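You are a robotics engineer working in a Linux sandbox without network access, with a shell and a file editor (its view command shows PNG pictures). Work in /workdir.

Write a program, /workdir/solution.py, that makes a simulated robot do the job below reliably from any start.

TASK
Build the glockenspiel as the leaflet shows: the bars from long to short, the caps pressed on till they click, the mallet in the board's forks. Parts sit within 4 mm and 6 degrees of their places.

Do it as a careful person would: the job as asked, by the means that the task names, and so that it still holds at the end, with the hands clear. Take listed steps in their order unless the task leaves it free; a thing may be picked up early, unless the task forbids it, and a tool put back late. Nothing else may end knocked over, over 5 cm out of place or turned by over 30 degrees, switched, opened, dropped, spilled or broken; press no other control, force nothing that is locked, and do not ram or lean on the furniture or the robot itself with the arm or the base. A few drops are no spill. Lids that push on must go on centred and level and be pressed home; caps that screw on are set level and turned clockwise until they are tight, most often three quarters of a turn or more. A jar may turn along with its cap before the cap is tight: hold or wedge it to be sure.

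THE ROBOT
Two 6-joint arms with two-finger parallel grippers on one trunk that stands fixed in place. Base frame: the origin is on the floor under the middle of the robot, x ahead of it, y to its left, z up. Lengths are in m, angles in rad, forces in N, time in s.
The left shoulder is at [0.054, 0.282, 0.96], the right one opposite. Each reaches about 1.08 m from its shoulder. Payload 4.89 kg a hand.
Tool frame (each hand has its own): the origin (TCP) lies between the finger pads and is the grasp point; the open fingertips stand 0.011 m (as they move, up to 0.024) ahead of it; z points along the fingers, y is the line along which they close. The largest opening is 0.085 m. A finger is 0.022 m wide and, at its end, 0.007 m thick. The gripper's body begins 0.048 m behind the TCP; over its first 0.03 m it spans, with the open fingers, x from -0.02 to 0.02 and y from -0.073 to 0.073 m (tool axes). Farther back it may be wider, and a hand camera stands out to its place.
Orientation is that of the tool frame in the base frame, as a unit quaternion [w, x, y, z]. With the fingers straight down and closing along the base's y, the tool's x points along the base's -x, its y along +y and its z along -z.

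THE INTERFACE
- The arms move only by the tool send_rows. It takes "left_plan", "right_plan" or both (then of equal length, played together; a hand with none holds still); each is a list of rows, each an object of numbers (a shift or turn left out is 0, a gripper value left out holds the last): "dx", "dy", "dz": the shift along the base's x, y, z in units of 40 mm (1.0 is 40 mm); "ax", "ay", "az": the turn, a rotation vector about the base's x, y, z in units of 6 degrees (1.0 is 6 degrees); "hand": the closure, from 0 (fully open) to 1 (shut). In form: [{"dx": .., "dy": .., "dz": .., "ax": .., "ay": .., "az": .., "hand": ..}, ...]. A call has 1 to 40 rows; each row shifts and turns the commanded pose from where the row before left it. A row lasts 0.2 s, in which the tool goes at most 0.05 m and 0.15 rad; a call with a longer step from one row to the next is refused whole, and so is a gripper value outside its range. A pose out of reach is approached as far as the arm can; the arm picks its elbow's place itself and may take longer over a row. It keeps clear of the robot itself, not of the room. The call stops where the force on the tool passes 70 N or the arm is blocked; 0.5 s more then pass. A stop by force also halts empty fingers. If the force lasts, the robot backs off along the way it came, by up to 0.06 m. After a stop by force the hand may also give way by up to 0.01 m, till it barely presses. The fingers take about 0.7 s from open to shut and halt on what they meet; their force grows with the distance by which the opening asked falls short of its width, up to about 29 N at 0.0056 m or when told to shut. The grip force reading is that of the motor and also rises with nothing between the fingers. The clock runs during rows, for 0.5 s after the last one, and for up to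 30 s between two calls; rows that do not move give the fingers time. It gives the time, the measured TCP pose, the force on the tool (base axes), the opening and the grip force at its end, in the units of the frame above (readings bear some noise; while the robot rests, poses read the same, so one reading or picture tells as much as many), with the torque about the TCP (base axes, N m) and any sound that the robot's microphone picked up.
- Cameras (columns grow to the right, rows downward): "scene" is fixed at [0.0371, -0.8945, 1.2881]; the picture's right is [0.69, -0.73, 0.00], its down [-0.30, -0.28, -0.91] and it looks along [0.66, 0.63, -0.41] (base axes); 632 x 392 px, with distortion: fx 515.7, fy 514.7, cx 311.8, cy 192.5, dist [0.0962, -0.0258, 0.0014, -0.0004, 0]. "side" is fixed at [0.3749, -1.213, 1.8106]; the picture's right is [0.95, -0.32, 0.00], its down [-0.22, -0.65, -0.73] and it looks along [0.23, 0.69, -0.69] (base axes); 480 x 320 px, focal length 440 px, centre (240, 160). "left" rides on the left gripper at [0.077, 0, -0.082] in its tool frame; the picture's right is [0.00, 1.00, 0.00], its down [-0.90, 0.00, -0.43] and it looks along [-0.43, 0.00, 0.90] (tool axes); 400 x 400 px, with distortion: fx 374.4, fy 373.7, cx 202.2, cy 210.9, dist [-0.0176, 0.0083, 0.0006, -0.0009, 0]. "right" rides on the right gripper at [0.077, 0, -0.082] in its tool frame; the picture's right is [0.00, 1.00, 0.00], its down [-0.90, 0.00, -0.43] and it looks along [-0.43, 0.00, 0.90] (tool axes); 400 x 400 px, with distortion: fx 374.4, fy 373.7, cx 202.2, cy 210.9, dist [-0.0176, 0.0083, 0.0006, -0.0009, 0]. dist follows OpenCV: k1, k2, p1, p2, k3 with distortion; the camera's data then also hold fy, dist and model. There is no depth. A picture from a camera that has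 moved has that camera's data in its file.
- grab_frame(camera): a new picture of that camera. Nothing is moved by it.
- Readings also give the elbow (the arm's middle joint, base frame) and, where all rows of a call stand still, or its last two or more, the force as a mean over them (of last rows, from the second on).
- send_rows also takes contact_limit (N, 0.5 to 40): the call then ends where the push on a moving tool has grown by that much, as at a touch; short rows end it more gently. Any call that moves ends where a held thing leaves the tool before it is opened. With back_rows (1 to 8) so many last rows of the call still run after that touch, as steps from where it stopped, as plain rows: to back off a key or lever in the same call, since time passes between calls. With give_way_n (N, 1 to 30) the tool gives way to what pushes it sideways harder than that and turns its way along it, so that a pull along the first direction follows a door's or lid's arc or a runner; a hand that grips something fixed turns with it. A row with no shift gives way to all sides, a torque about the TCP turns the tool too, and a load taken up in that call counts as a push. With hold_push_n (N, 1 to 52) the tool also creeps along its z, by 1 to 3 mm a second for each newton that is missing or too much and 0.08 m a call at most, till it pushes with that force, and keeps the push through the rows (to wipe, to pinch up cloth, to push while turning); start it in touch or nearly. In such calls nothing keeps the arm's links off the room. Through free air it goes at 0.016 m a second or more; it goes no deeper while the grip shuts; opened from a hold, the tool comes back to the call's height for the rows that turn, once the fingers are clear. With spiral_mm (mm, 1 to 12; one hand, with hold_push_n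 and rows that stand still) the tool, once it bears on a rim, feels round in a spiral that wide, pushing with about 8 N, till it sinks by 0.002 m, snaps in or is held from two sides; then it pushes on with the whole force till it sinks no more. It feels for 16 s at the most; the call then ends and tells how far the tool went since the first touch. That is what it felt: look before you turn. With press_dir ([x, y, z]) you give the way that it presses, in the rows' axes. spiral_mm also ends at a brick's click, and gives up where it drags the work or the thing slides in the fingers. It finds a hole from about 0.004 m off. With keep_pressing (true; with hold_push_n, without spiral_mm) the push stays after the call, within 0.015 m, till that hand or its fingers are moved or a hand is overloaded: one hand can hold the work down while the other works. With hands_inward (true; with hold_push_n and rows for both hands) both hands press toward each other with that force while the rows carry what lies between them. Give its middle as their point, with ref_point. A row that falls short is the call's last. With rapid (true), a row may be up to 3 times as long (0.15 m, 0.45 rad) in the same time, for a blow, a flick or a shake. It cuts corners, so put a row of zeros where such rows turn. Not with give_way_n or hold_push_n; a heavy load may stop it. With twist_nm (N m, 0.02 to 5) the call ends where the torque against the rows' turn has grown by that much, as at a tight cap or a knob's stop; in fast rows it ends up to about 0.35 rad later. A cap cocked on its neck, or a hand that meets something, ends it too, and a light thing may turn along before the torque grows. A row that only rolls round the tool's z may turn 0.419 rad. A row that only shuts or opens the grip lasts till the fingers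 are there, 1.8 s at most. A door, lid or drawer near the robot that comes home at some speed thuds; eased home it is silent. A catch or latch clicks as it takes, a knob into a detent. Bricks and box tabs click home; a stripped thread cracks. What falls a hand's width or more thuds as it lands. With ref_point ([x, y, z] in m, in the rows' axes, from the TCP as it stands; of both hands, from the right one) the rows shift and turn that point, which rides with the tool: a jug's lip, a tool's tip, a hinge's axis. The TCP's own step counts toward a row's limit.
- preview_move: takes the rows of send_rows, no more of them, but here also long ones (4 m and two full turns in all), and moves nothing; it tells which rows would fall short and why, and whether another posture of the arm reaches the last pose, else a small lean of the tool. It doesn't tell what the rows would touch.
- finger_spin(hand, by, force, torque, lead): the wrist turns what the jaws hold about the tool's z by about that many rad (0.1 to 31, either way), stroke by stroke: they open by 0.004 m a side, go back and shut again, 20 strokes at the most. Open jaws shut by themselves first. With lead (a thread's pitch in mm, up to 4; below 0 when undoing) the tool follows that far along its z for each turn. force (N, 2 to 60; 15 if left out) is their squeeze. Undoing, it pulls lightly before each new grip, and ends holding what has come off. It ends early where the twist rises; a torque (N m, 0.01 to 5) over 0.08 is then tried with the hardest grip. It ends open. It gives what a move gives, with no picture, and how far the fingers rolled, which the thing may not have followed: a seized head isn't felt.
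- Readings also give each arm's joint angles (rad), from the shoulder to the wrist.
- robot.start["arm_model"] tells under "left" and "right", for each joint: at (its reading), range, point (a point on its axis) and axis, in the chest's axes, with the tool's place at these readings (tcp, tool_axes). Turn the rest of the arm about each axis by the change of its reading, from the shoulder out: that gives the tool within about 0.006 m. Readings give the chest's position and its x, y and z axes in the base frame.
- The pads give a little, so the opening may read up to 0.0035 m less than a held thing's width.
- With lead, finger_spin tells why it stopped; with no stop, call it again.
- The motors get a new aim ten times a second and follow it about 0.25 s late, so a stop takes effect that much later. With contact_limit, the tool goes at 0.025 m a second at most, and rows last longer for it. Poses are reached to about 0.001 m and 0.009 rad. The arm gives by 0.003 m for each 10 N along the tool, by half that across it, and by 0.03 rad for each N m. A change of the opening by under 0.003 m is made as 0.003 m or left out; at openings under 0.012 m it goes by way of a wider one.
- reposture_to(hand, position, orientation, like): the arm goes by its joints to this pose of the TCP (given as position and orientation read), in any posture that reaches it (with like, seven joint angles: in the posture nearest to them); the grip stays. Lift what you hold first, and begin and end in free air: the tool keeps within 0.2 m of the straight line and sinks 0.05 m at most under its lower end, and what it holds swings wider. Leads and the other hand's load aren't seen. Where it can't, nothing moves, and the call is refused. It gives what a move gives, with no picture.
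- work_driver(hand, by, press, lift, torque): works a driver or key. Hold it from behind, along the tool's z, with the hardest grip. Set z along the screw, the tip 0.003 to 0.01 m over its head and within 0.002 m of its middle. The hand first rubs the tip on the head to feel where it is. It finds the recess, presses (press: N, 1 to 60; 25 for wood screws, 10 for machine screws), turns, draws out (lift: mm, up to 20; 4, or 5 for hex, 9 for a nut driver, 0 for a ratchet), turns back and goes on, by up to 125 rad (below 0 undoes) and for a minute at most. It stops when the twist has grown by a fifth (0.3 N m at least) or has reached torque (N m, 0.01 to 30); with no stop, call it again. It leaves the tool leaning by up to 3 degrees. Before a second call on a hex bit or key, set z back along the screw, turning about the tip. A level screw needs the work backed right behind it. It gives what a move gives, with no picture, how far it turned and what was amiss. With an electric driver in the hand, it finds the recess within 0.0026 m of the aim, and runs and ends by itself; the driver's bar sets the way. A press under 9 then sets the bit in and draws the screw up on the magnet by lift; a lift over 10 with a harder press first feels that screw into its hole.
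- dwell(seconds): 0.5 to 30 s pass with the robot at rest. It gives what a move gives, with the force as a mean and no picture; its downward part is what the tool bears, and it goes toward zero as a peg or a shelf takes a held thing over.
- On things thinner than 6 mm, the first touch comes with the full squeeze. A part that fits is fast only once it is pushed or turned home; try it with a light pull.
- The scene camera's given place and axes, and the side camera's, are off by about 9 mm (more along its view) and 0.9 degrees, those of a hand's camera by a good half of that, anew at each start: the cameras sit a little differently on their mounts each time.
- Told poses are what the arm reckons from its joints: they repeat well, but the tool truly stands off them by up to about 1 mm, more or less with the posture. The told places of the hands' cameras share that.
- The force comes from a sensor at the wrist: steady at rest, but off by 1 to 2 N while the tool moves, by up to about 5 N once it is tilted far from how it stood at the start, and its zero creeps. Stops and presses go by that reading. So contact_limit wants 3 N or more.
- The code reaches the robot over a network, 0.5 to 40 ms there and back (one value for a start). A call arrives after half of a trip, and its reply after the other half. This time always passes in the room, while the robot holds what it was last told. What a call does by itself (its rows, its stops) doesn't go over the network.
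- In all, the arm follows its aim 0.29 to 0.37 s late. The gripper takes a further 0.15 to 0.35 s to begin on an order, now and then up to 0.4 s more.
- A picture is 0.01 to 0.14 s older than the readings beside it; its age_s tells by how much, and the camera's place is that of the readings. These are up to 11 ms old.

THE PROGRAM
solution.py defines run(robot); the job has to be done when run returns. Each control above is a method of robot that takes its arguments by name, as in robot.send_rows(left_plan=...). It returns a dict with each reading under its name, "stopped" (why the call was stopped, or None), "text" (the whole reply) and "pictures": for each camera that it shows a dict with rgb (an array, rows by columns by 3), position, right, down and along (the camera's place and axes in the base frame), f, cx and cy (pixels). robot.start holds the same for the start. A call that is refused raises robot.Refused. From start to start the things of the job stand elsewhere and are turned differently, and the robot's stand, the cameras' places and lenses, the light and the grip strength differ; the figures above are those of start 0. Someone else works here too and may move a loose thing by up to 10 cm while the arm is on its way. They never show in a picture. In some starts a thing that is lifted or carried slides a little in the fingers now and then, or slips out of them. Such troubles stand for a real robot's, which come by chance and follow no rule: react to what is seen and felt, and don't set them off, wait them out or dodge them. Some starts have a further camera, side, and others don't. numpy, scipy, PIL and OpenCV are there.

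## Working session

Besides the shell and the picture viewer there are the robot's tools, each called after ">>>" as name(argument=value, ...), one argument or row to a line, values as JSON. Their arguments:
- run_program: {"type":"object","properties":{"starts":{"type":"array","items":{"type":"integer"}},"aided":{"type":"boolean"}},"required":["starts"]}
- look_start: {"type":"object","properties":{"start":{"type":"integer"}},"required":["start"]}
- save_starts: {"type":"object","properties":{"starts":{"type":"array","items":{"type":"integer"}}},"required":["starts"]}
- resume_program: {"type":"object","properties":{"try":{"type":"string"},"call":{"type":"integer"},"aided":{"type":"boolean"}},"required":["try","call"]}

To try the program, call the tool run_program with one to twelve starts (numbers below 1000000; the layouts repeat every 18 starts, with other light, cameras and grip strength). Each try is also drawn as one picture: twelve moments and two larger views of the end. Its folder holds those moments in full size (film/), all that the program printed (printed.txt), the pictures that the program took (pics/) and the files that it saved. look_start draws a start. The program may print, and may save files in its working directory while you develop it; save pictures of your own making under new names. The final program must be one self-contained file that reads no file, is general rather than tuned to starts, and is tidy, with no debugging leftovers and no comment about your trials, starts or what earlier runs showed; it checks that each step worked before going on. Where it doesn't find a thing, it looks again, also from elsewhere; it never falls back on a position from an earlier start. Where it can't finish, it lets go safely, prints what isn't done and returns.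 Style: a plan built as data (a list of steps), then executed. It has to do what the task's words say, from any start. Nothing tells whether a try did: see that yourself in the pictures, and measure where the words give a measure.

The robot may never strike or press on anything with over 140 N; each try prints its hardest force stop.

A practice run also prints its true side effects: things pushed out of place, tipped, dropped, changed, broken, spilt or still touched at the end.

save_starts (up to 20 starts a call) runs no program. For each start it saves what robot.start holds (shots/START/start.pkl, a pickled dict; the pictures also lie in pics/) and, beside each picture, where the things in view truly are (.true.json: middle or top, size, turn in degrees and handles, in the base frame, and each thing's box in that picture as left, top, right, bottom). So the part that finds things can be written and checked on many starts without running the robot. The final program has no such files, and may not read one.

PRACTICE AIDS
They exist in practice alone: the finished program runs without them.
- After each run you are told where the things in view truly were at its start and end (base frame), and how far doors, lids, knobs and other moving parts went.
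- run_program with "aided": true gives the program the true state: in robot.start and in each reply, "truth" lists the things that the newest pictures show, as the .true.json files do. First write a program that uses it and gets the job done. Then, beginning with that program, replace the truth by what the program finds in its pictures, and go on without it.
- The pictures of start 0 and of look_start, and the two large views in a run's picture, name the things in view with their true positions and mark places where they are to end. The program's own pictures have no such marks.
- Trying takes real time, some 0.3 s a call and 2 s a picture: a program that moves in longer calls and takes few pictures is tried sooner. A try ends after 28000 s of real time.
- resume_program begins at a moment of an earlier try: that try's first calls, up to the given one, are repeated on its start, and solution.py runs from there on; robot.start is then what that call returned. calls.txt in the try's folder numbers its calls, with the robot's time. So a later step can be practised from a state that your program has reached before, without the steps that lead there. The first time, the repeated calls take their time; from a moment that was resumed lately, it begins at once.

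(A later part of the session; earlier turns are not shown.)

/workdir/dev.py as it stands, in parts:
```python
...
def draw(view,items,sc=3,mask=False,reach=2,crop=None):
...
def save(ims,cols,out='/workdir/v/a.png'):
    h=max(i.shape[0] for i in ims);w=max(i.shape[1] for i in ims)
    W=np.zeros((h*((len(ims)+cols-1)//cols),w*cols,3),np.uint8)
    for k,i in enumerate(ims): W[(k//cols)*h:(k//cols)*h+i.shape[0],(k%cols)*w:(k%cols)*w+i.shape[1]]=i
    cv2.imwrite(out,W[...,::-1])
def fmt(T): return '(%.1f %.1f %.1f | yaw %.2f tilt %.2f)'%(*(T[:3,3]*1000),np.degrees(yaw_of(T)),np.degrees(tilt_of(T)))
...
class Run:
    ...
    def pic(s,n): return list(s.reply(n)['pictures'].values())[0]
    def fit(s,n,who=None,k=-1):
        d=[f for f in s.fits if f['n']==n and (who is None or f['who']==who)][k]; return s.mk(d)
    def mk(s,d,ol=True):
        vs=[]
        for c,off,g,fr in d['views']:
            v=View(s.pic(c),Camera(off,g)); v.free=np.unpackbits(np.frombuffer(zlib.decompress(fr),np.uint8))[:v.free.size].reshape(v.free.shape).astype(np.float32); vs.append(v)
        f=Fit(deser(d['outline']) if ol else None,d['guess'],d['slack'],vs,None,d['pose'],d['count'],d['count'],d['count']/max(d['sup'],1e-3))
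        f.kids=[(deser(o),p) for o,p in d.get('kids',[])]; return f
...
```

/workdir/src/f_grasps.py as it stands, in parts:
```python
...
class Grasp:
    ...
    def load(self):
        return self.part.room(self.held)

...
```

```bash
cd /workdir; echo ==202; awk '/STEP fit the yellow bar after/{p=1} p' runs/044_start202/log.txt | grep -E "TROUBLE|DROP|plan|turning|confirm|letter|grab|set_down" | cut -c1-200 | head -30; echo ==207; awk '/STEP fit the orange bar after/{p=1} p' runs/044_start207/log.txt | grep -E "STEP|TROUBLE|DROP|plan|turning|confirm|letter|seated|track" | cut -c1-170 | head -60
```

```text
==202
plan yellow bar (729.9 155.0 729.7|y-0.6 t0.0) right lean 15 cant -0 x -3 open 41 turns 0 180 0.1s
  fit confirm yellow bar [200] (731.3 157.1 731.4|y-0.6 t0.0) d (1.39 2.17 0.20|-0.00 -0.03 0.01) sup 1.00 n188
   #201 grab r n1  t377 [728.5 156.3 785.7] F [-0.6, 0.0, 0.4] w41.3   
   #202 grab r n1 {'contact_limit': 5.0} t379 [728.9 157.3 756.2] F [-0.4, 0.9, -0.1] w41.3   
   #203 grab r n1  t380 [728.9 157.4 756.2] F [-0.3, 1.1, 0.2] w24.8   
   #204 grab r n1  t381 [728.7 157.1 766.7] F [-0.1, 0.5, 0.3] w24.8   
DROP #207 yellow bar (762.3 70.1 788.3|y-0.1 t0.6)
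TROUBLE #208 (let go)
plan yellow bar (752.0 73.1 729.4|y0.2 t0.0) right lean 15 cant -0 x -0 open 41 turns 0 180 0.1s
  fit confirm yellow bar [248] (750.0 74.9 731.0|y0.3 t0.0) d (-2.01 1.88 -0.21|0.00 0.00 0.10) sup 0.59 n110
  fit confirm yellow bar [248] (756.2 73.8 720.0|y0.4 t1.3) d (6.27 -1.12 -11.02|-0.18 -1.31 0.06) sup 0.81 n153
plan yellow bar (756.2 73.8 720.0|y0.4 t1.3) right lean 15 cant -0 x -54 open 41 turns 0 180 0.3s
  fit confirm yellow bar [250] (758.6 74.1 719.2|y0.4 t0.0) d (2.38 0.27 0.01|-0.00 -0.00 0.00) sup 0.67 n119
  fit confirm yellow bar [250] (758.7 74.1 720.4|y0.3 t1.5) d (0.10 -0.07 1.16|-0.08 -1.52 -0.07) sup 0.83 n117
letter #250 False
turning yellow bar (758.7 74.1 720.4|y0.3 t1.5) [-0.03  0.    1.  ] right pick (694.7 73.7 745.1|y-179.6 t143.5) drop (711.9 -387.6 848.8|y54.1 t115.0) (643.9 -481.4 746.2|y54.1 t180.0) -> (733.5 -357
  fit confirm yellow bar [252] (762.2 73.5 719.4|y0.4 t0.0) d (3.46 -0.55 0.20|-0.00 0.02 0.05) sup 0.62 n115
  fit confirm yellow bar [252] (760.3 73.3 721.5|y0.2 t1.5) d (-1.87 -0.21 2.10|-1.08 -1.05 -0.19) sup 0.71 n125
TROUBLE #372 the yellow bar is nowhere to be seen
turning yellow bar (751.8 73.3 725.5|y0.4 t0.4) [0.01 0.   1.  ] right pick (688.7 72.9 752.3|y-179.4 t145.4) drop (711.5 -387.8 847.0|y54.1 t115.0) (643.5 -481.6 744.4|y54.1 t180.0) -> (733.2 -357.9 
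  fit confirm yellow bar [488] (752.4 74.3 725.4|y0.2 t0.4) d (0.53 0.92 -0.09|0.00 0.00 -0.21) sup 0.51 n109
  fit confirm yellow bar [488] (760.2 73.6 720.9|y0.4 t1.1) d (7.86 -0.67 -4.43|-0.72 -1.06 0.11) sup 0.75 n170
turning yellow bar (760.2 73.6 720.9|y0.4 t1.1) [-0.01  0.02  1.  ] right pick (696.5 73.6 746.5|y-179.0 t144.3) drop (711.5 -387.8 848.8|y54.1 t115.0) (643.5 -481.6 746.2|y54.1 t180.0) -> (733.2 -357
  fit confirm yellow bar [490] (761.4 73.7 719.4|y0.4 t0.0) d (1.21 0.03 0.17|-0.00 0.02 0.05) sup 0.66 n118
  fit confirm yellow bar [490] (759.5 73.5 721.6|y0.2 t1.2) d (-1.85 -0.15 2.16|-0.19 -1.23 -0.19) sup 0.68 n120
   #491 grab r n1  t1009 [698.3  73.1 776.2] F [-0.7, 1.1, 1.5] w41.3   
   #492 grab r n1 {'contact_limit': 5.0} t1011 [698.   73.2 745.4] F [-0.8, 0.1, 0.3] w41.3   
   #493 grab r n1  t1012 [697.9  73.1 746.3] F [0.3, -0.3, 2.7] w24.5   
   #494 grab r n1  t1013 [698.1  73.1 756.7] F [0.1, 0.0, -0.3] w5.3   
   #498 set_down r n1 {'contact_limit': 5.0} t1033 [ 711.3 -387.7  848.8] F [1.2, -0.8, 0.6] w4.7   
==207
STEP fit the orange bar after #266
plan orange bar (949.0 232.1 731.8|y160.0 t0.0) left lean 34 cant 12 x -6 open 41 turns 180 0 1.0s
  fit confirm orange bar [268] (948.2 231.9 731.9|y-20.0 t0.0) d (-0.64 -0.46 -0.04|0.00 -0.02 -0.05) sup 1.00 n172
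DROP #275 orange bar (959.8 -18.1 801.3|y-82.7 t0.3)
TROUBLE #276 (let go)
  track 5 [277] (879.2 -15.7 719.4|y-175.6 t0.4) d (-1.26 -0.30 -0.48|-0.28 -0.27 -0.57) sup 0.50
  seated orange bar [277] (0.00 -0.00 -0.00|0.00 0.00 -0.00) sup 0.13 n13
  track 5 [277] (878.5 -16.2 719.1|y-175.2 t0.1) d (-0.58 0.10 -0.79|-0.07 -0.08 -0.15) sup 0.64
  seated orange bar [277] (-0.09 0.39 -0.75|-0.61 -0.63 -1.76) sup 0.27 n32
  track 5 [277, 279, 281, 283] (879.0 -16.4 719.1|y-175.1 t0.2) d (-0.41 0.23 -0.87|-0.20 0.08 0.11) sup 0.71
  seated orange bar [277, 279, 281, 283] (0.00 0.00 0.00|0.00 -0.00 -0.00) sup 0.18 n81
  track 5 [277, 279, 281, 283] (878.2 -16.3 719.0|y-175.0 t0.1) d (0.30 0.16 -0.95|-0.00 0.11 0.18) sup 0.79
  seated orange bar [277, 279, 281, 283] (0.73 1.01 1.10|-0.67 -0.25 0.12) sup 0.34 n156
  track 4 [301, 299, 309] (878.4 -16.1 720.3|y-175.0 t0.3) d (-0.15 -0.18 0.39|-0.25 0.05 -0.06) sup 0.94
  track 4 [301, 299, 309] (878.2 -16.2 720.1|y-175.0 t0.1) d (-0.03 -0.19 0.21|-0.10 0.04 -0.05) sup 0.96
  track 4 [301, 299, 309] (878.4 -16.1 720.3|y-175.1 t0.3) d (-0.15 -0.18 0.40|-0.25 0.05 0.95) sup 0.94
  track 4 [301, 299, 309] (878.2 -16.2 720.1|y-175.0 t0.1) d (-0.02 -0.19 0.21|-0.10 0.04 0.97) sup 0.96
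  track 4 [301, 299, 309] (652.5 -37.3 719.9|y-174.3 t0.1) d (1.33 -3.28 0.02|-0.08 0.01 -2.33) sup 0.14
  track 4 [301, 299, 309] (652.8 -36.8 720.0|y-174.5 t0.0) d (0.92 -3.68 0.03|-0.04 0.01 -2.54) sup 0.17
TROUBLE #420 the orange bar is nowhere to be seen
  track 5 [421] (878.2 -16.2 719.8|y-175.0 t0.0) d (0.00 0.00 0.00|-0.00 0.00 -0.00) sup 0.00
  seated orange bar [421] (0.00 0.00 0.00|0.00 0.00 -0.00) sup 0.00 n0
  track 5 [421] (878.2 -16.2 719.8|y-175.0 t0.0) d (0.00 0.00 0.00|-0.00 0.00 -0.00) sup 0.00
  seated orange bar [421] (0.00 0.00 0.00|0.00 0.00 -0.00) sup 0.00 n0
  track 5 [421, 423, 425, 427] (878.3 -16.4 719.4|y-174.9 t0.1) d (-0.03 0.29 -0.38|-0.07 0.08 0.09) sup 0.79
  seated orange bar [421, 423, 425, 427] (-0.00 0.00 0.00|0.00 -0.00 0.00) sup 0.17 n56
  track 5 [421, 423, 425, 427] (877.6 -16.3 719.5|y-175.0 t0.1) d (0.63 0.14 -0.30|-0.01 0.08 0.06) sup 0.88
  seated orange bar [421, 423, 425, 427] (0.08 3.06 -0.10|-1.56 2.00 2.35) sup 0.53 n179
  track 4 [444, 442, 452] (878.3 -16.2 720.2|y-175.1 t0.2) d (-0.65 -0.06 0.27|-0.16 0.05 -0.09) sup 0.94
  track 4 [444, 442, 452] (878.2 -16.2 720.0|y-175.1 t0.1) d (-0.54 -0.09 0.11|-0.03 0.05 -0.08) sup 0.96
  track 4 [444, 442, 452] (878.3 -16.2 720.2|y-175.1 t0.2) d (-0.65 -0.07 0.27|-0.16 0.05 0.93) sup 0.94
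  track 4 [444, 442, 452] (878.2 -16.2 720.0|y-175.1 t0.1) d (-0.54 -0.10 0.11|-0.03 0.05 0.94) sup 0.96
  track 4 [444, 442, 452] (652.5 -37.1 720.0|y-174.4 t0.0) d (0.71 -3.41 0.03|-0.01 0.00 -2.39) sup 0.14
  track 4 [444, 442, 452] (652.7 -36.7 719.9|y-174.6 t0.0) d (0.41 -3.74 -0.05|0.01 0.01 -2.58) sup 0.17
TROUBLE #559 the orange bar is nowhere to be seen
  track 5 [560] (878.2 -16.2 719.8|y-175.1 t0.0) d (0.00 0.00 0.00|0.00 -0.00 0.00) sup 0.00
  seated orange bar [560] (0.00 0.00 0.00|0.00 -0.00 -0.00) sup 0.00 n0
  track 5 [560] (878.2 -16.2 719.8|y-175.1 t0.0) d (0.00 0.00 0.00|0.00 0.00 0.00) sup 0.00
  seated orange bar [560] (0.00 0.00 0.00|-0.00 -0.00 -0.00) sup 0.00 n0
  track 5 [560, 562, 564, 566] (878.4 -16.4 719.3|y-174.9 t0.2) d (-0.26 0.25 -0.41|-0.11 0.10 0.13) sup 0.79
  seated orange bar [560, 562, 564, 566] (-0.00 0.00 0.00|0.00 -0.00 0.00) sup 0.18 n60
  track 5 [560, 562, 564, 566] (877.9 -16.4 719.4|y-175.0 t0.1) d (0.31 0.14 -0.35|-0.05 0.09 0.11) sup 0.89
  seated orange bar [560, 562, 564, 566] (-0.06 2.80 0.07|-1.74 2.16 2.62) sup 0.55 n186
  track 5 [583, 581, 591] (878.3 -16.3 720.3|y-175.1 t0.2) d (-0.43 -0.08 0.37|-0.19 0.03 -0.12) sup 0.91
  track 5 [583, 581, 591] (878.2 -16.3 720.2|y-175.1 t0.1) d (-0.32 -0.10 0.24|-0.06 0.02 -0.12) sup 0.94
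  track 5 [583, 581, 591] (878.3 -16.3 720.3|y-175.1 t0.2) d (-0.43 -0.09 0.37|-0.19 0.02 0.93) sup 0.91
  track 5 [583, 581, 591] (878.2 -16.3 720.2|y-175.1 t0.1) d (-0.32 -0.10 0.24|-0.06 0.02 0.93) sup 0.94
  track 5 [583, 581, 591] (654.5 -37.3 720.0|y-174.2 t0.0) d (-1.09 -3.00 0.08|-0.04 0.01 -2.25) sup 0.14
  track 5 [583, 581, 591] (654.9 -37.5 719.9|y-174.1 t0.0) d (-1.47 -2.71 0.00|-0.01 0.01 -2.11) sup 0.18
STEP fit the yellow bar after #591
plan yellow bar (696.2 200.1 731.9|y168.8 t0.0) left lean 35 cant 6 x -6 open 41 turns 180 0 0.5s
  fit confirm yellow bar [593] (695.2 200.1 732.0|y-11.2 t0.1) d (-0.96 -0.20 0.04|-0.00 -0.07 -0.02) sup 1.00 n171
  track 5 [601] (879.4 -16.4 719.1|y-175.3 t0.2) d (-1.23 0.22 -0.83|-0.15 -0.03 -0.21) sup 0.55
  track 5 [601] (878.9 -16.1 719.3|y-175.2 t0.1) d (-0.69 -0.08 -0.67|-0.07 -0.01 -0.16) sup 0.60
TROUBLE #601 the board isn't where it was
  track 5 [624, 622, 632] (878.2 -16.1 720.4|y-175.1 t0.2) d (-0.08 -0.15 0.43|-0.23 0.04 0.00) sup 0.91
  track 5 [624, 622, 632] (878.1 -16.1 720.2|y-175.1 t0.1) d (0.02 -0.18 0.28|-0.08 0.03 0.01) sup 0.94
  track 5 [624, 622, 632] (878.3 -16.1 720.4|y-175.1 t0.2) d (-0.08 -0.15 0.43|-0.23 0.04 0.93) sup 0.90
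  track 5 [624, 622, 632] (878.1 -16.1 720.2|y-175.1 t0.1) d (0.02 -0.18 0.28|-0.08 0.03 0.94) sup 0.94
  track 5 [624, 622, 632] (654.0 -37.1 720.0|y-174.3 t0.1) d (-0.26 -3.13 0.13|-0.09 0.01 -2.31) sup 0.15
```

View /workdir/runs/044_start207/film.png

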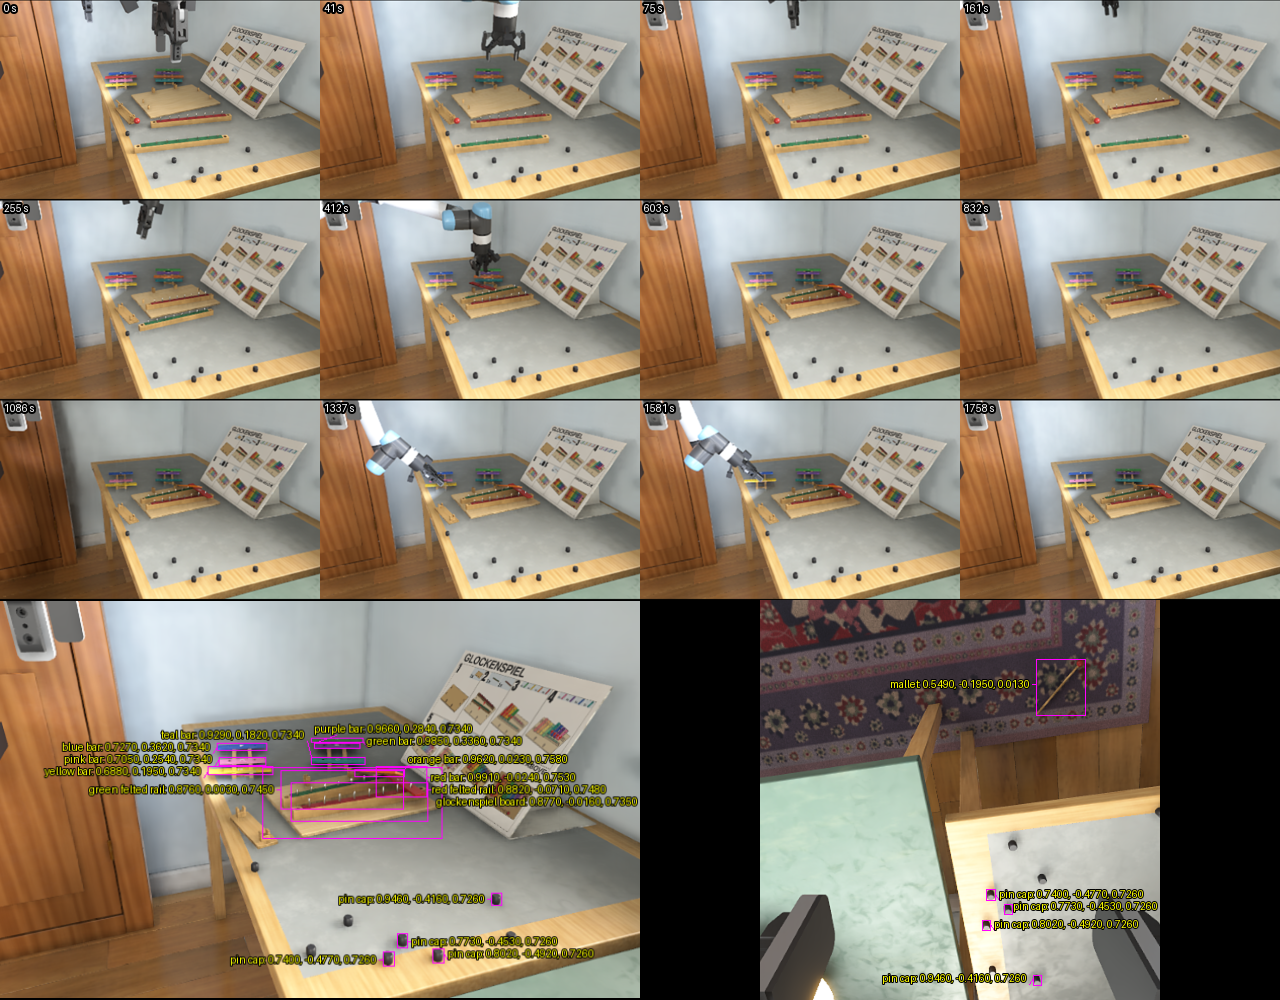

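```bash
cd /workdir && awk '/STEP fit the red rail after/{p=1} /STEP fit the red bar after/{p=0} p' runs/044_start207/log.txt | grep -vE "fit cand|look_at|track" | grep -E "TROUBLE|DROP|plan|turning|confirm|grab|set_down|turn_over|release|STEP" | cut -c1-230 | head -50; python3 - <<'E'
import pickle
st,rec=pickle.load(open('/workdir/runs/044_start207/rec.pkl','rb'))
last=None
for i,(n,k,r) in enumerate(rec[:220]):
    if r.get('heard'): print(i+1,r.get('time_s'),r['heard'])
    for t in r.get('truth') or []:
        if t['name']=='mallet' and t['centre']!=last: last=t['centre']; print(i+1,last,t['yaw'])
E
```

```text
STEP fit the red rail after #57
plan red rail (862.5 -215.1 720.0|y172.1 t0.0) right lean 5 cant -0 x -1 open 32 turns 180 180 0.1s
  fit confirm red rail [60] (861.5 -214.6 720.1|y-7.9 t0.0) d (-1.02 0.27 0.36|0.01 -0.03 0.04) sup 0.98 n263
   #61 grab r n1  t117 [ 860.8 -214.8  782.7] F [0.0, -0.8, 0.7] w31.6   
   #62 grab r n1 {'contact_limit': 5.0} t119 [ 860.2 -214.3  752.1] F [0.1, -0.8, 1.1] w31.6   
   #63 grab r n1  t121 [ 860.3 -214.3  752.1] F [-0.1, -0.8, 0.9] w16.0   
   #64 grab r n1  t122 [ 860.2 -214.7  763.6] F [-0.4, -0.6, -0.9] w16.0   
DROP #67 red rail (881.2 -82.1 782.1|y0.8 t0.5)
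TROUBLE #68 (let go)
plan red rail (876.8 -118.9 728.6|y-1.1 t0.3) right lean 5 cant -0 x -1 open 32 turns 0 180 0.1s
  fit confirm red rail [103] (875.9 -118.9 729.3|y-1.1 t0.0) d (-0.92 -0.07 0.05|0.01 0.01 -0.01) sup 0.98 n249
   #104 grab r n1  t198 [ 875.1 -119.3  791.5] F [0.7, -0.1, 0.2] w32.8   
   #105 grab r n1 {'contact_limit': 5.0} t200 [ 874.4 -119.3  760.8] F [0.5, -0.1, 0.3] w32.8   
   #106 grab r n1  t202 [ 874.4 -119.3  760.8] F [0.2, -0.4, 0.1] w16.0   
   #107 grab r n2  t203 [ 874.7 -118.2  773.4] F [0.2, -0.1, -0.6] w16.0   
   #119 release r n1  t219 [881.  -71.1 761. ] F [-0.3, -0.1, 0.8] w23.2   
   #120 release r n4  t221 [880.4 -70.9 810.9] F [-0.3, -0.2, -0.5] w23.2   
STEP fit the green rail after #121
plan green rail (773.8 -333.7 720.3|y172.2 t0.0) right lean 10 cant -0 x -3 open 32 turns 180 180 0.1s
  fit confirm green rail [123] (773.4 -333.2 719.8|y-7.8 t0.1) d (-0.49 0.38 0.02|0.00 -0.07 0.04) sup 0.96 n276
   #124 grab r n1  t224 [ 771.1 -332.2  782.1] F [-0.9, 0.2, 0.6] w31.9   
   #125 grab r n1 {'contact_limit': 5.0} t226 [ 770.6 -333.1  752.1] F [-0.5, 0.0, 1.0] w31.9   
   #126 grab r n1  t228 [ 770.6 -333.1  752.1] F [-0.9, 0.1, 1.1] w16.0   
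   #127 grab r n2  t229 [ 770.4 -332.9  764.3] F [-0.9, 0.0, -1.1] w16.0   
DROP #130 green rail (830.6 -142.3 781.9|y1.3 t0.6)
TROUBLE #131 (let go)
plan green rail (819.4 -190.6 719.9|y4.7 t0.0) right lean 10 cant -0 x -3 open 32 turns 0 180 0.1s
  fit confirm green rail [159] (818.8 -190.6 719.7|y4.9 t0.1) d (-0.60 0.02 -0.01|0.00 -0.05 0.15) sup 0.95 n275
   #160 grab r n1  t300 [ 816.6 -191.7  782.9] F [-1.4, -0.2, 0.7] w31.9   
   #161 grab r n1 {'contact_limit': 5.0} t301 [ 817.  -190.6  752.7] F [-0.2, -0.7, 1.0] w31.9   
   #162 grab r n1  t303 [ 817.  -190.6  752.7] F [-0.3, -0.6, 0.7] w16.0   
   #163 grab r n1  t304 [ 815.5 -191.   764. ] F [-0.4, 0.2, -1.0] w16.0   
   #178 release r n1  t325 [874.    2.6 762. ] F [-1.1, 0.0, 0.3] w23.2   
   #179 release r n4  t327 [873.9   2.6 812. ] F [-0.5, -0.2, -0.3] w23.2   
1 [0.656, -0.082, 0.741] -79.0
130 [0.584, -0.102, 0.718] -60.0
131 235.7 thud, thud
131 [0.549, -0.195, 0.013] 134.0
```

```bash
cd /workdir && cat > t88.py <<'E'
from dev import *
ims=[]
R=Run('044_start202')
for n in (248,250):
    f=R.fit(n,'confirm',-1); ims.append(draw(f.views[0],[(f.outline,f.pose)],sc=2,reach=2))
R=Run('044_start207')
for c in (279,281):
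    ims.append(cv2.resize(R.pic(c)['rgb'],None,fx=2,fy=2,interpolation=cv2.INTER_CUBIC))
save(ims,2)
E
python3 t88.py; for r in 209 225 214; do grep -E "NONE|DROP" runs/044_start$r/log.txt | tail -8 | cut -c1-140; done; grep -E "fit candidates orange bar" runs/044_start207/log.txt | tail -n +3 | cut -c1-150 | head -20
```

```text
DROP #67 red rail (868.0 -18.0 781.3|y70.6 t0.5)
turning NONE red rail (875.2 -40.2 736.9|y63.0 t91.1) 214 0.1s
turning NONE red rail (875.2 -40.4 737.5|y63.0 t91.0) 214 0.1s
turning NONE red rail (875.2 -40.5 737.4|y63.0 t90.1) 214 0.1s
turning NONE red rail (875.2 -40.4 737.5|y63.0 t91.1) 214 0.1s
turning NONE red rail (875.0 -40.6 737.7|y63.0 t90.6) 214 0.1s
turning NONE red rail (874.9 -40.4 737.9|y63.0 t91.3) 214 0.1s
plan green bar NONE (923.6 116.0 726.9|y132.6 t4.3)
plan green bar NONE (923.6 116.0 726.9|y132.6 t4.3)
plan green bar NONE (923.5 116.2 726.6|y132.6 t4.2)
plan green bar NONE (923.5 116.2 726.6|y132.6 t4.2)
plan green bar NONE (923.9 115.9 725.3|y132.7 t4.3)
plan green bar NONE (923.9 115.9 725.3|y132.7 t4.3)
plan green bar NONE (923.8 116.1 726.2|y132.5 t4.4)
plan green bar NONE (923.8 116.1 726.2|y132.5 t4.4)
plan mallet NONE (632.2 -54.6 729.6|y-103.3 t0.5)
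plan mallet NONE (632.2 -54.6 729.6|y-103.3 t0.5)
plan mallet NONE (632.3 -54.7 729.6|y-103.4 t0.5)
plan mallet NONE (632.3 -54.7 729.6|y-103.4 t0.5)
plan mallet NONE (632.9 -54.6 728.9|y-103.9 t1.5)
plan mallet NONE (632.9 -54.6 728.9|y-103.9 t1.5)
plan mallet NONE (632.6 -54.6 728.8|y-103.6 t1.0)
plan mallet NONE (632.6 -54.6 728.8|y-103.6 t1.0)
  fit candidates orange bar [51, 53, 49] (985.5 218.9 731.6|y160.0 t0.5) d (0.44 0.00 -0.34|-0.10 -0.50 -0.01) sup 0.64 n194
  fit candidates orange bar [51, 53, 57] (914.3 244.8 731.9|y160.1 t0.0) d (-6.59 0.54 -0.03|-0.00 0.01 0.06) sup 0.65 n295
  fit candidates orange bar [51, 53, 57] (914.4 244.8 731.6|y160.0 t0.5) d (-0.12 -0.01 -0.27|-0.22 0.45 -0.02) sup 0.65 n296
  fit candidates orange bar [94, 96, 100] (949.1 232.2 731.7|y160.0 t0.0) d (-2.01 -0.34 -0.21|-0.00 0.01 0.02) sup 1.00 n432
  fit candidates orange bar [94, 96, 92] (986.0 218.7 731.7|y160.0 t0.0) d (0.45 -1.06 -0.19|-0.00 0.01 0.05) sup 0.62 n187
  fit candidates orange bar [94, 96, 92] (989.2 217.5 730.2|y160.0 t0.2) d (-3.35 0.04 -1.49|-0.03 -0.17 -0.01) sup 0.66 n197
  fit candidates orange bar [94, 96, 100] (914.7 244.6 731.8|y160.1 t0.0) d (-7.22 0.47 -0.14|-0.00 -0.00 0.09) sup 0.65 n295
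  fit candidates orange bar [94, 96, 100] (915.2 244.5 730.8|y160.0 t0.8) d (-0.49 -0.08 -0.94|-0.75 0.20 -0.08) sup 0.64 n291
  fit candidates orange bar [150, 152, 156] (948.8 232.1 731.7|y160.0 t0.0) d (-1.67 -0.24 -0.19|-0.00 0.01 0.00) sup 1.00 n432
  fit candidates orange bar [150, 152, 148] (988.5 217.7 731.8|y160.0 t0.0) d (-2.13 -1.01 -0.15|-0.00 0.01 0.00) sup 0.68 n199
  fit candidates orange bar [150, 152, 148] (989.0 217.5 730.8|y160.0 t0.1) d (-0.53 0.03 -0.93|0.06 0.05 0.01) sup 0.67 n196
  fit candidates orange bar [150, 152, 156] (914.4 244.7 731.8|y160.0 t0.0) d (-6.89 0.51 -0.17|-0.00 0.00 0.05) sup 0.64 n291
  fit candidates orange bar [150, 152, 156] (914.7 244.6 731.0|y160.0 t0.6) d (-0.31 -0.04 -0.72|-0.46 0.42 -0.02) sup 0.64 n290
  fit candidates orange bar [211, 213, 217] (949.0 232.1 731.8|y160.0 t0.0) d (-1.93 -0.14 -0.11|-0.00 0.01 0.02) sup 1.00 n432
  fit candidates orange bar [211, 213, 209] (988.5 217.7 731.8|y160.0 t0.0) d (-2.19 -0.89 -0.12|-0.00 0.01 0.01) sup 0.66 n196
  fit candidates orange bar [211, 213, 209] (988.8 217.6 731.1|y160.0 t0.1) d (-0.36 0.02 -0.75|-0.02 -0.08 0.00) sup 0.66 n196
  fit candidates orange bar [211, 213, 217] (914.5 244.7 731.8|y160.0 t0.0) d (-7.04 0.61 -0.10|-0.00 0.00 0.05) sup 0.66 n297
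  fit candidates orange bar [211, 213, 217] (914.7 244.6 731.4|y160.0 t0.6) d (-0.18 -0.01 -0.45|-0.43 0.37 -0.01) sup 0.66 n296
  fit candidates orange bar [301, 303, 299] (975.8 19.5 734.8|y112.6 t0.3) d (-1.55 0.79 2.83|-0.06 -0.25 0.82) sup 0.61 n98
  fit candidates orange bar [299] (566.4 66.4 719.9|y91.7 t0.0) d (-4.43 -0.00 0.00|-0.00 0.00 -0.29) sup 0.75 n3
```

View /workdir/v/a.png

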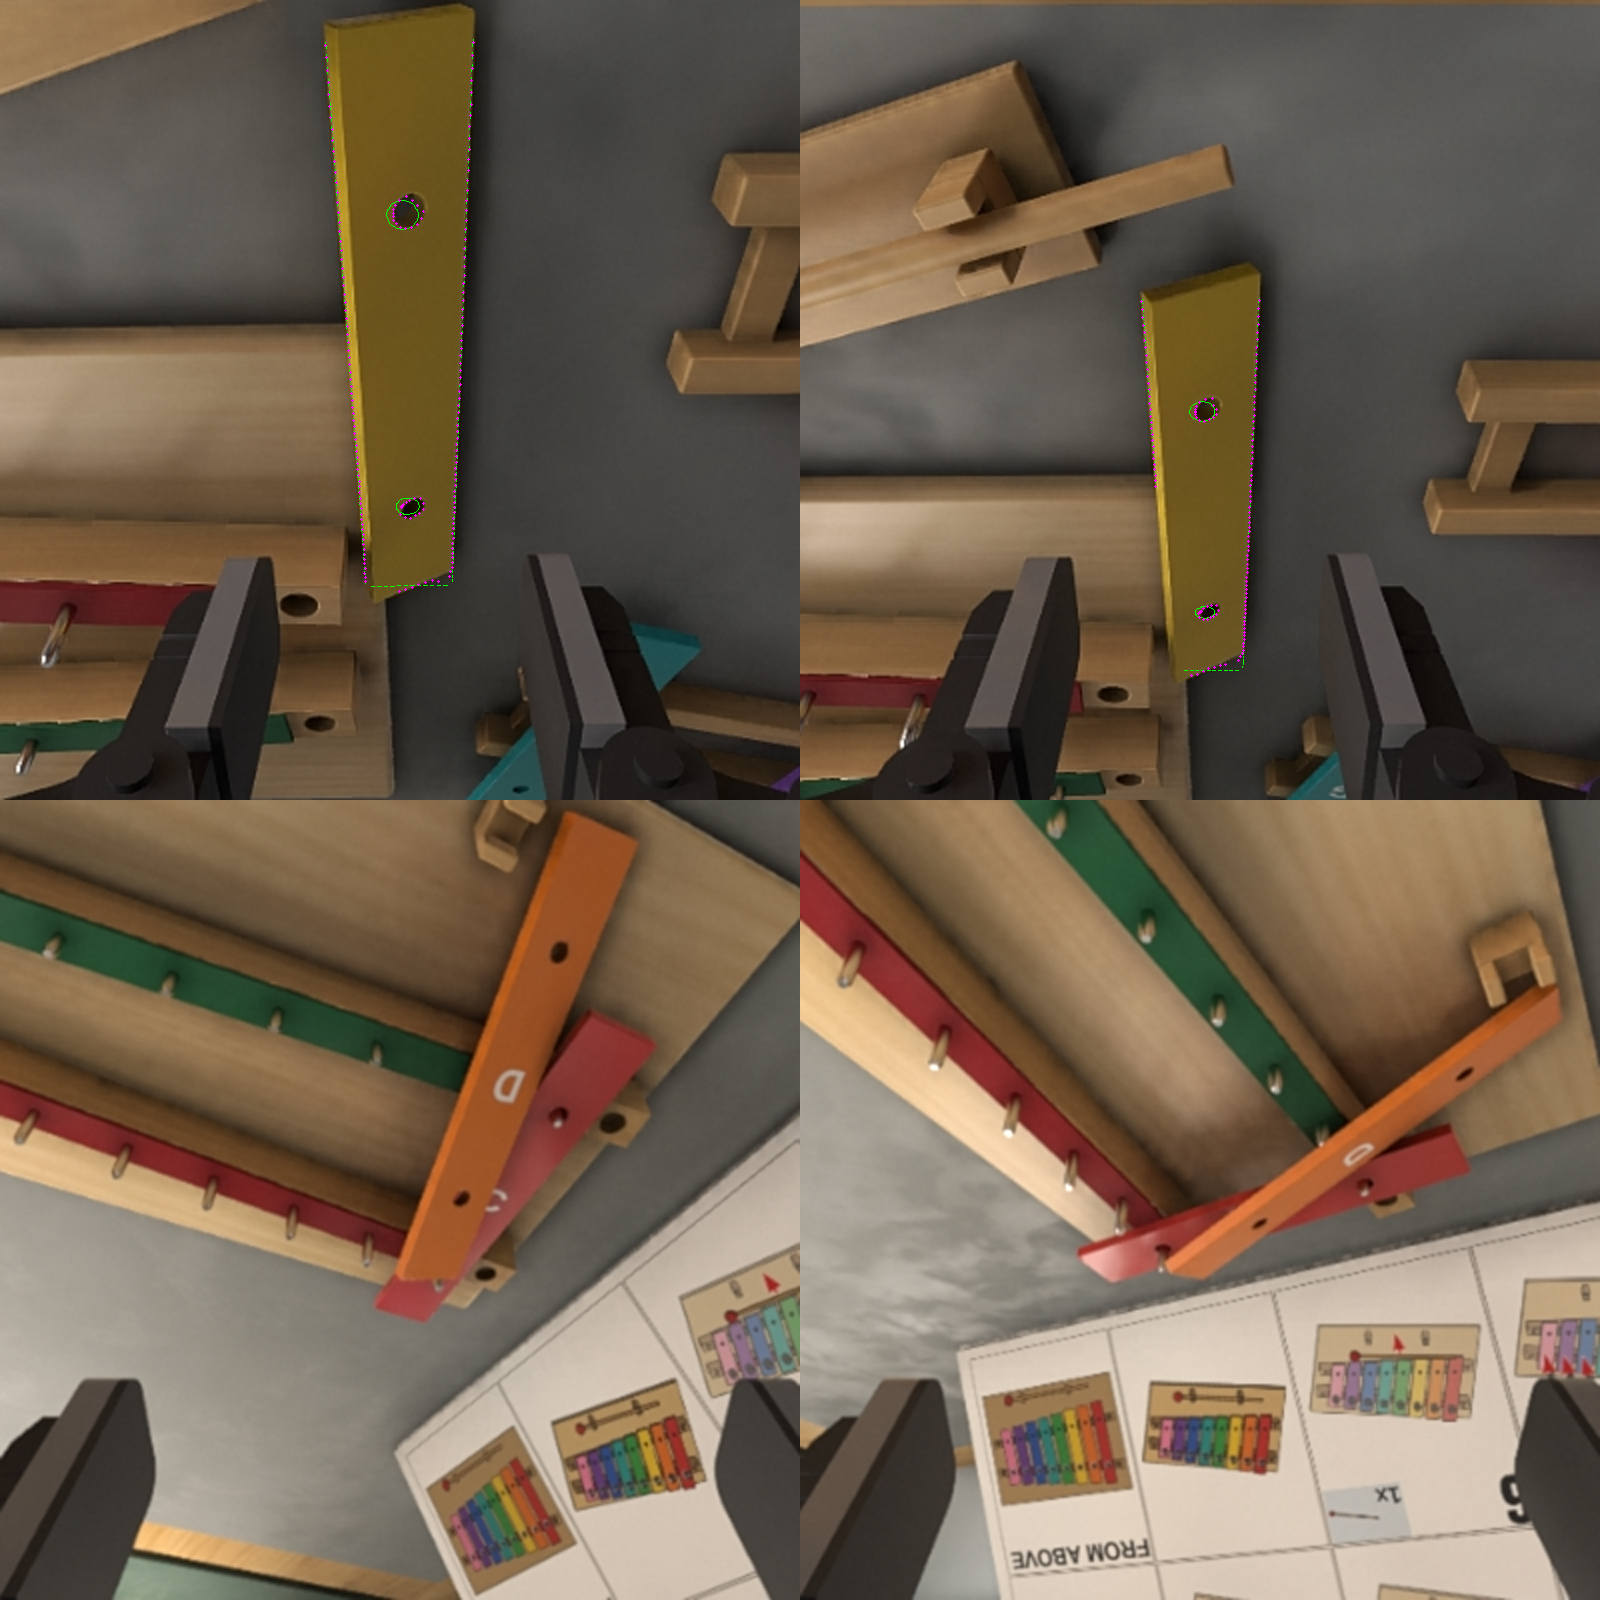

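```bash
cd /workdir && awk '/DROP #275/{p=1} /TROUBLE #420/{p=0} p' runs/044_start207/log.txt | grep -E "fit candidates orange bar" | cut -c1-150 | head -40
```

```text
  fit candidates orange bar [301, 303, 299] (975.8 19.5 734.8|y112.6 t0.3) d (-1.55 0.79 2.83|-0.06 -0.25 0.82) sup 0.61 n98
  fit candidates orange bar [299] (566.4 66.4 719.9|y91.7 t0.0) d (-4.43 -0.00 0.00|-0.00 0.00 -0.29) sup 0.75 n3
  fit candidates orange bar [299] (566.4 66.0 720.0|y91.7 t0.0) d (-0.42 0.00 0.03|-0.00 0.00 -0.03) sup 0.75 n3
  fit candidates orange bar [301, 299, 303] (974.1 -22.0 761.9|y111.4 t0.0) d (-2.58 1.22 -0.01|-0.00 0.01 -0.64) sup 0.60 n119
  fit candidates orange bar [301, 299, 303] (976.7 -23.3 758.3|y110.1 t1.8) d (-2.19 -1.97 -3.65|0.21 1.78 -1.31) sup 0.56 n114
  fit candidates orange bar [311] (984.8 -0.5 731.9|y111.8 t0.0) d (0.16 0.13 -0.00|-0.00 -0.00 -0.16) sup 0.60 n22
  fit candidates orange bar [311] (984.7 -0.3 731.9|y111.8 t0.0) d (0.20 0.03 -0.05|-0.02 -0.00 -0.06) sup 0.60 n22
  fit candidates orange bar [311] (974.7 24.9 731.9|y112.0 t0.0) d (-11.50 -0.38 0.01|-0.00 -0.00 0.02) sup 0.58 n48
  fit candidates orange bar [311] (975.0 23.5 732.3|y112.0 t0.0) d (-1.39 0.21 0.33|-0.01 -0.04 0.01) sup 0.61 n50
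  fit candidates orange bar [311] (1010.1 -49.8 719.9|y110.5 t0.0) d (4.36 1.96 -0.03|-0.00 -0.00 -1.53) sup 0.57 n13
  fit candidates orange bar [311] (1009.7 -49.0 719.1|y110.7 t0.3) d (0.85 0.01 -0.78|0.16 -0.29 0.22) sup 0.70 n16
  fit candidates orange bar [311] (968.1 10.7 750.9|y112.2 t0.0) d (2.89 0.92 -0.01|-0.00 -0.00 0.15) sup 0.74 n77
  fit candidates orange bar [311] (967.9 11.2 750.9|y112.2 t0.1) d (0.46 0.01 0.00|-0.12 -0.03 0.01) sup 0.74 n77
  fit candidates orange bar [311] (983.6 -27.4 750.9|y112.2 t0.0) d (0.70 1.25 -0.01|0.00 -0.00 0.22) sup 0.68 n64
  fit candidates orange bar [311] (983.5 -27.4 750.9|y112.2 t0.0) d (0.07 0.01 0.01|0.02 -0.01 0.00) sup 0.68 n64
  fit candidates orange bar [311] (929.2 -46.7 750.9|y1.9 t0.0) d (-9.31 3.36 -0.03|-0.00 -0.00 1.90) sup 0.56 n17
  fit candidates orange bar [311] (927.5 -46.0 750.1|y3.6 t0.3) d (-1.69 0.76 -0.82|-0.13 0.22 1.70) sup 0.56 n17
  fit candidates orange bar [311] (957.4 19.3 761.9|y112.2 t0.0) d (3.93 0.72 -0.00|-0.00 0.00 0.16) sup 0.75 n89
  fit candidates orange bar [311] (956.5 19.0 763.4|y112.0 t0.2) d (0.04 0.92 1.50|-0.16 0.18 -0.13) sup 0.73 n86
  fit candidates orange bar [311] (973.6 -20.6 761.9|y112.2 t0.0) d (-0.10 1.05 0.00|0.00 0.00 0.19) sup 0.72 n67
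  fit candidates orange bar [311] (973.3 -20.3 762.2|y112.1 t0.2) d (0.33 0.18 0.31|0.01 0.19 -0.08) sup 0.75 n69
  fit candidates orange bar [311] (921.4 -42.3 761.9|y1.8 t0.0) d (-6.55 1.81 -0.03|0.00 0.00 1.84) sup 0.70 n47
  fit candidates orange bar [311] (921.4 -42.6 760.7|y1.8 t0.7) d (-0.08 -0.29 -1.21|0.01 0.74 0.01) sup 0.74 n49
  fit candidates orange bar [313, 315] (976.5 22.1 732.0|y112.4 t0.0) d (-3.55 -4.14 0.03|-0.00 0.00 4.36) sup 0.57 n87
  fit candidates orange bar [313, 315] (977.4 22.6 733.4|y113.6 t0.9) d (0.13 -1.00 1.44|0.09 0.90 1.20) sup 0.55 n84
  fit candidates orange bar [313, 315] (990.7 -18.6 732.0|y108.3 t0.0) d (-7.26 -5.26 0.05|-0.00 -0.00 0.34) sup 0.59 n49
  fit candidates orange bar [313, 315] (965.3 17.1 750.9|y108.9 t0.0) d (-5.77 0.49 0.00|-0.00 0.00 0.92) sup 0.56 n124
  fit candidates orange bar [317] (982.8 24.4 731.9|y119.0 t0.0) d (5.32 1.21 -0.00|0.00 -0.00 -0.97) sup 0.70 n47
  fit candidates orange bar [317] (982.8 25.1 731.5|y119.2 t0.2) d (0.62 -0.38 -0.41|0.03 -0.20 0.20) sup 0.70 n47
  fit candidates orange bar [317] (999.3 -5.4 731.9|y119.0 t0.0) d (9.63 2.18 -0.03|0.00 -0.00 -0.97) sup 0.60 n35
  fit candidates orange bar [317] (998.2 -4.6 732.5|y118.8 t0.2) d (1.20 0.58 0.60|0.01 0.23 -0.27) sup 0.64 n38
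  fit candidates orange bar [317] (999.3 18.4 719.9|y119.0 t0.0) d (-3.42 1.06 0.00|-0.00 0.00 -0.97) sup 1.00 n10
  fit candidates orange bar [317] (999.6 17.6 720.2|y118.8 t0.1) d (-0.84 0.15 0.24|-0.02 0.06 -0.21) sup 1.00 n10
  fit candidates orange bar [317] (1014.7 -4.9 719.6|y116.2 t0.4) d (2.13 -0.75 -0.35|-0.04 -0.36 -0.16) sup 0.71 n11
  fit candidates orange bar [317] (966.0 16.8 750.9|y119.1 t0.0) d (-0.07 1.17 0.00|0.00 -0.00 -0.90) sup 0.70 n83
  fit candidates orange bar [317] (965.2 16.3 751.8|y118.9 t0.2) d (0.02 0.88 0.92|0.06 0.22 -0.24) sup 0.70 n82
  fit candidates orange bar [317] (979.9 -8.2 750.9|y119.0 t0.0) d (9.75 2.01 -0.03|0.00 -0.00 -1.01) sup 0.64 n68
  fit candidates orange bar [317] (979.3 -5.3 749.9|y119.3 t0.4) d (2.79 -0.92 -0.99|-0.05 -0.41 0.32) sup 0.67 n73
  fit candidates orange bar [317] (957.5 10.0 761.9|y119.1 t0.0) d (-4.26 1.33 -0.00|-0.00 -0.00 -0.92) sup 0.69 n79
  fit candidates orange bar [317] (957.2 9.6 762.4|y119.1 t0.1) d (-0.27 0.50 0.50|-0.11 -0.01 -0.00) sup 0.68 n79
```

```bash
cd /workdir && cat > t89.py <<'E'
from dev import *
ims=[]
for rn,name in (('044_start209','red rail'),('044_start225','green bar'),('044_start214','mallet')):
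    R=Run(rn); ds=[d for d in R.fits if d['name']==name and d['sup']>0.8 and d['count']>25]
    d=max([d for d in ds if d['n']==ds[-1]['n']],key=lambda d:d['count']); f=R.mk(d); print(rn,d['n'],d['who'],fmt(f.pose),d['sup'])
    for v in f.views[:2]: ims.append(draw(v,[(f.outline,f.pose)],sc=2,reach=0))
save(ims[0::2]+ims[1::2],3)
E
python3 t89.py
```

```text
044_start209 266 candidates (874.9 -40.4 737.9 | yaw 63.04 tilt 91.32) 0.9691988130699036
044_start225 511 candidates (923.8 116.1 726.2 | yaw 132.54 tilt 4.38) 0.9999999999999998
044_start214 1151 candidates (517.9 -141.9 733.4 | yaw -0.44 tilt 0.01) 1.0
```

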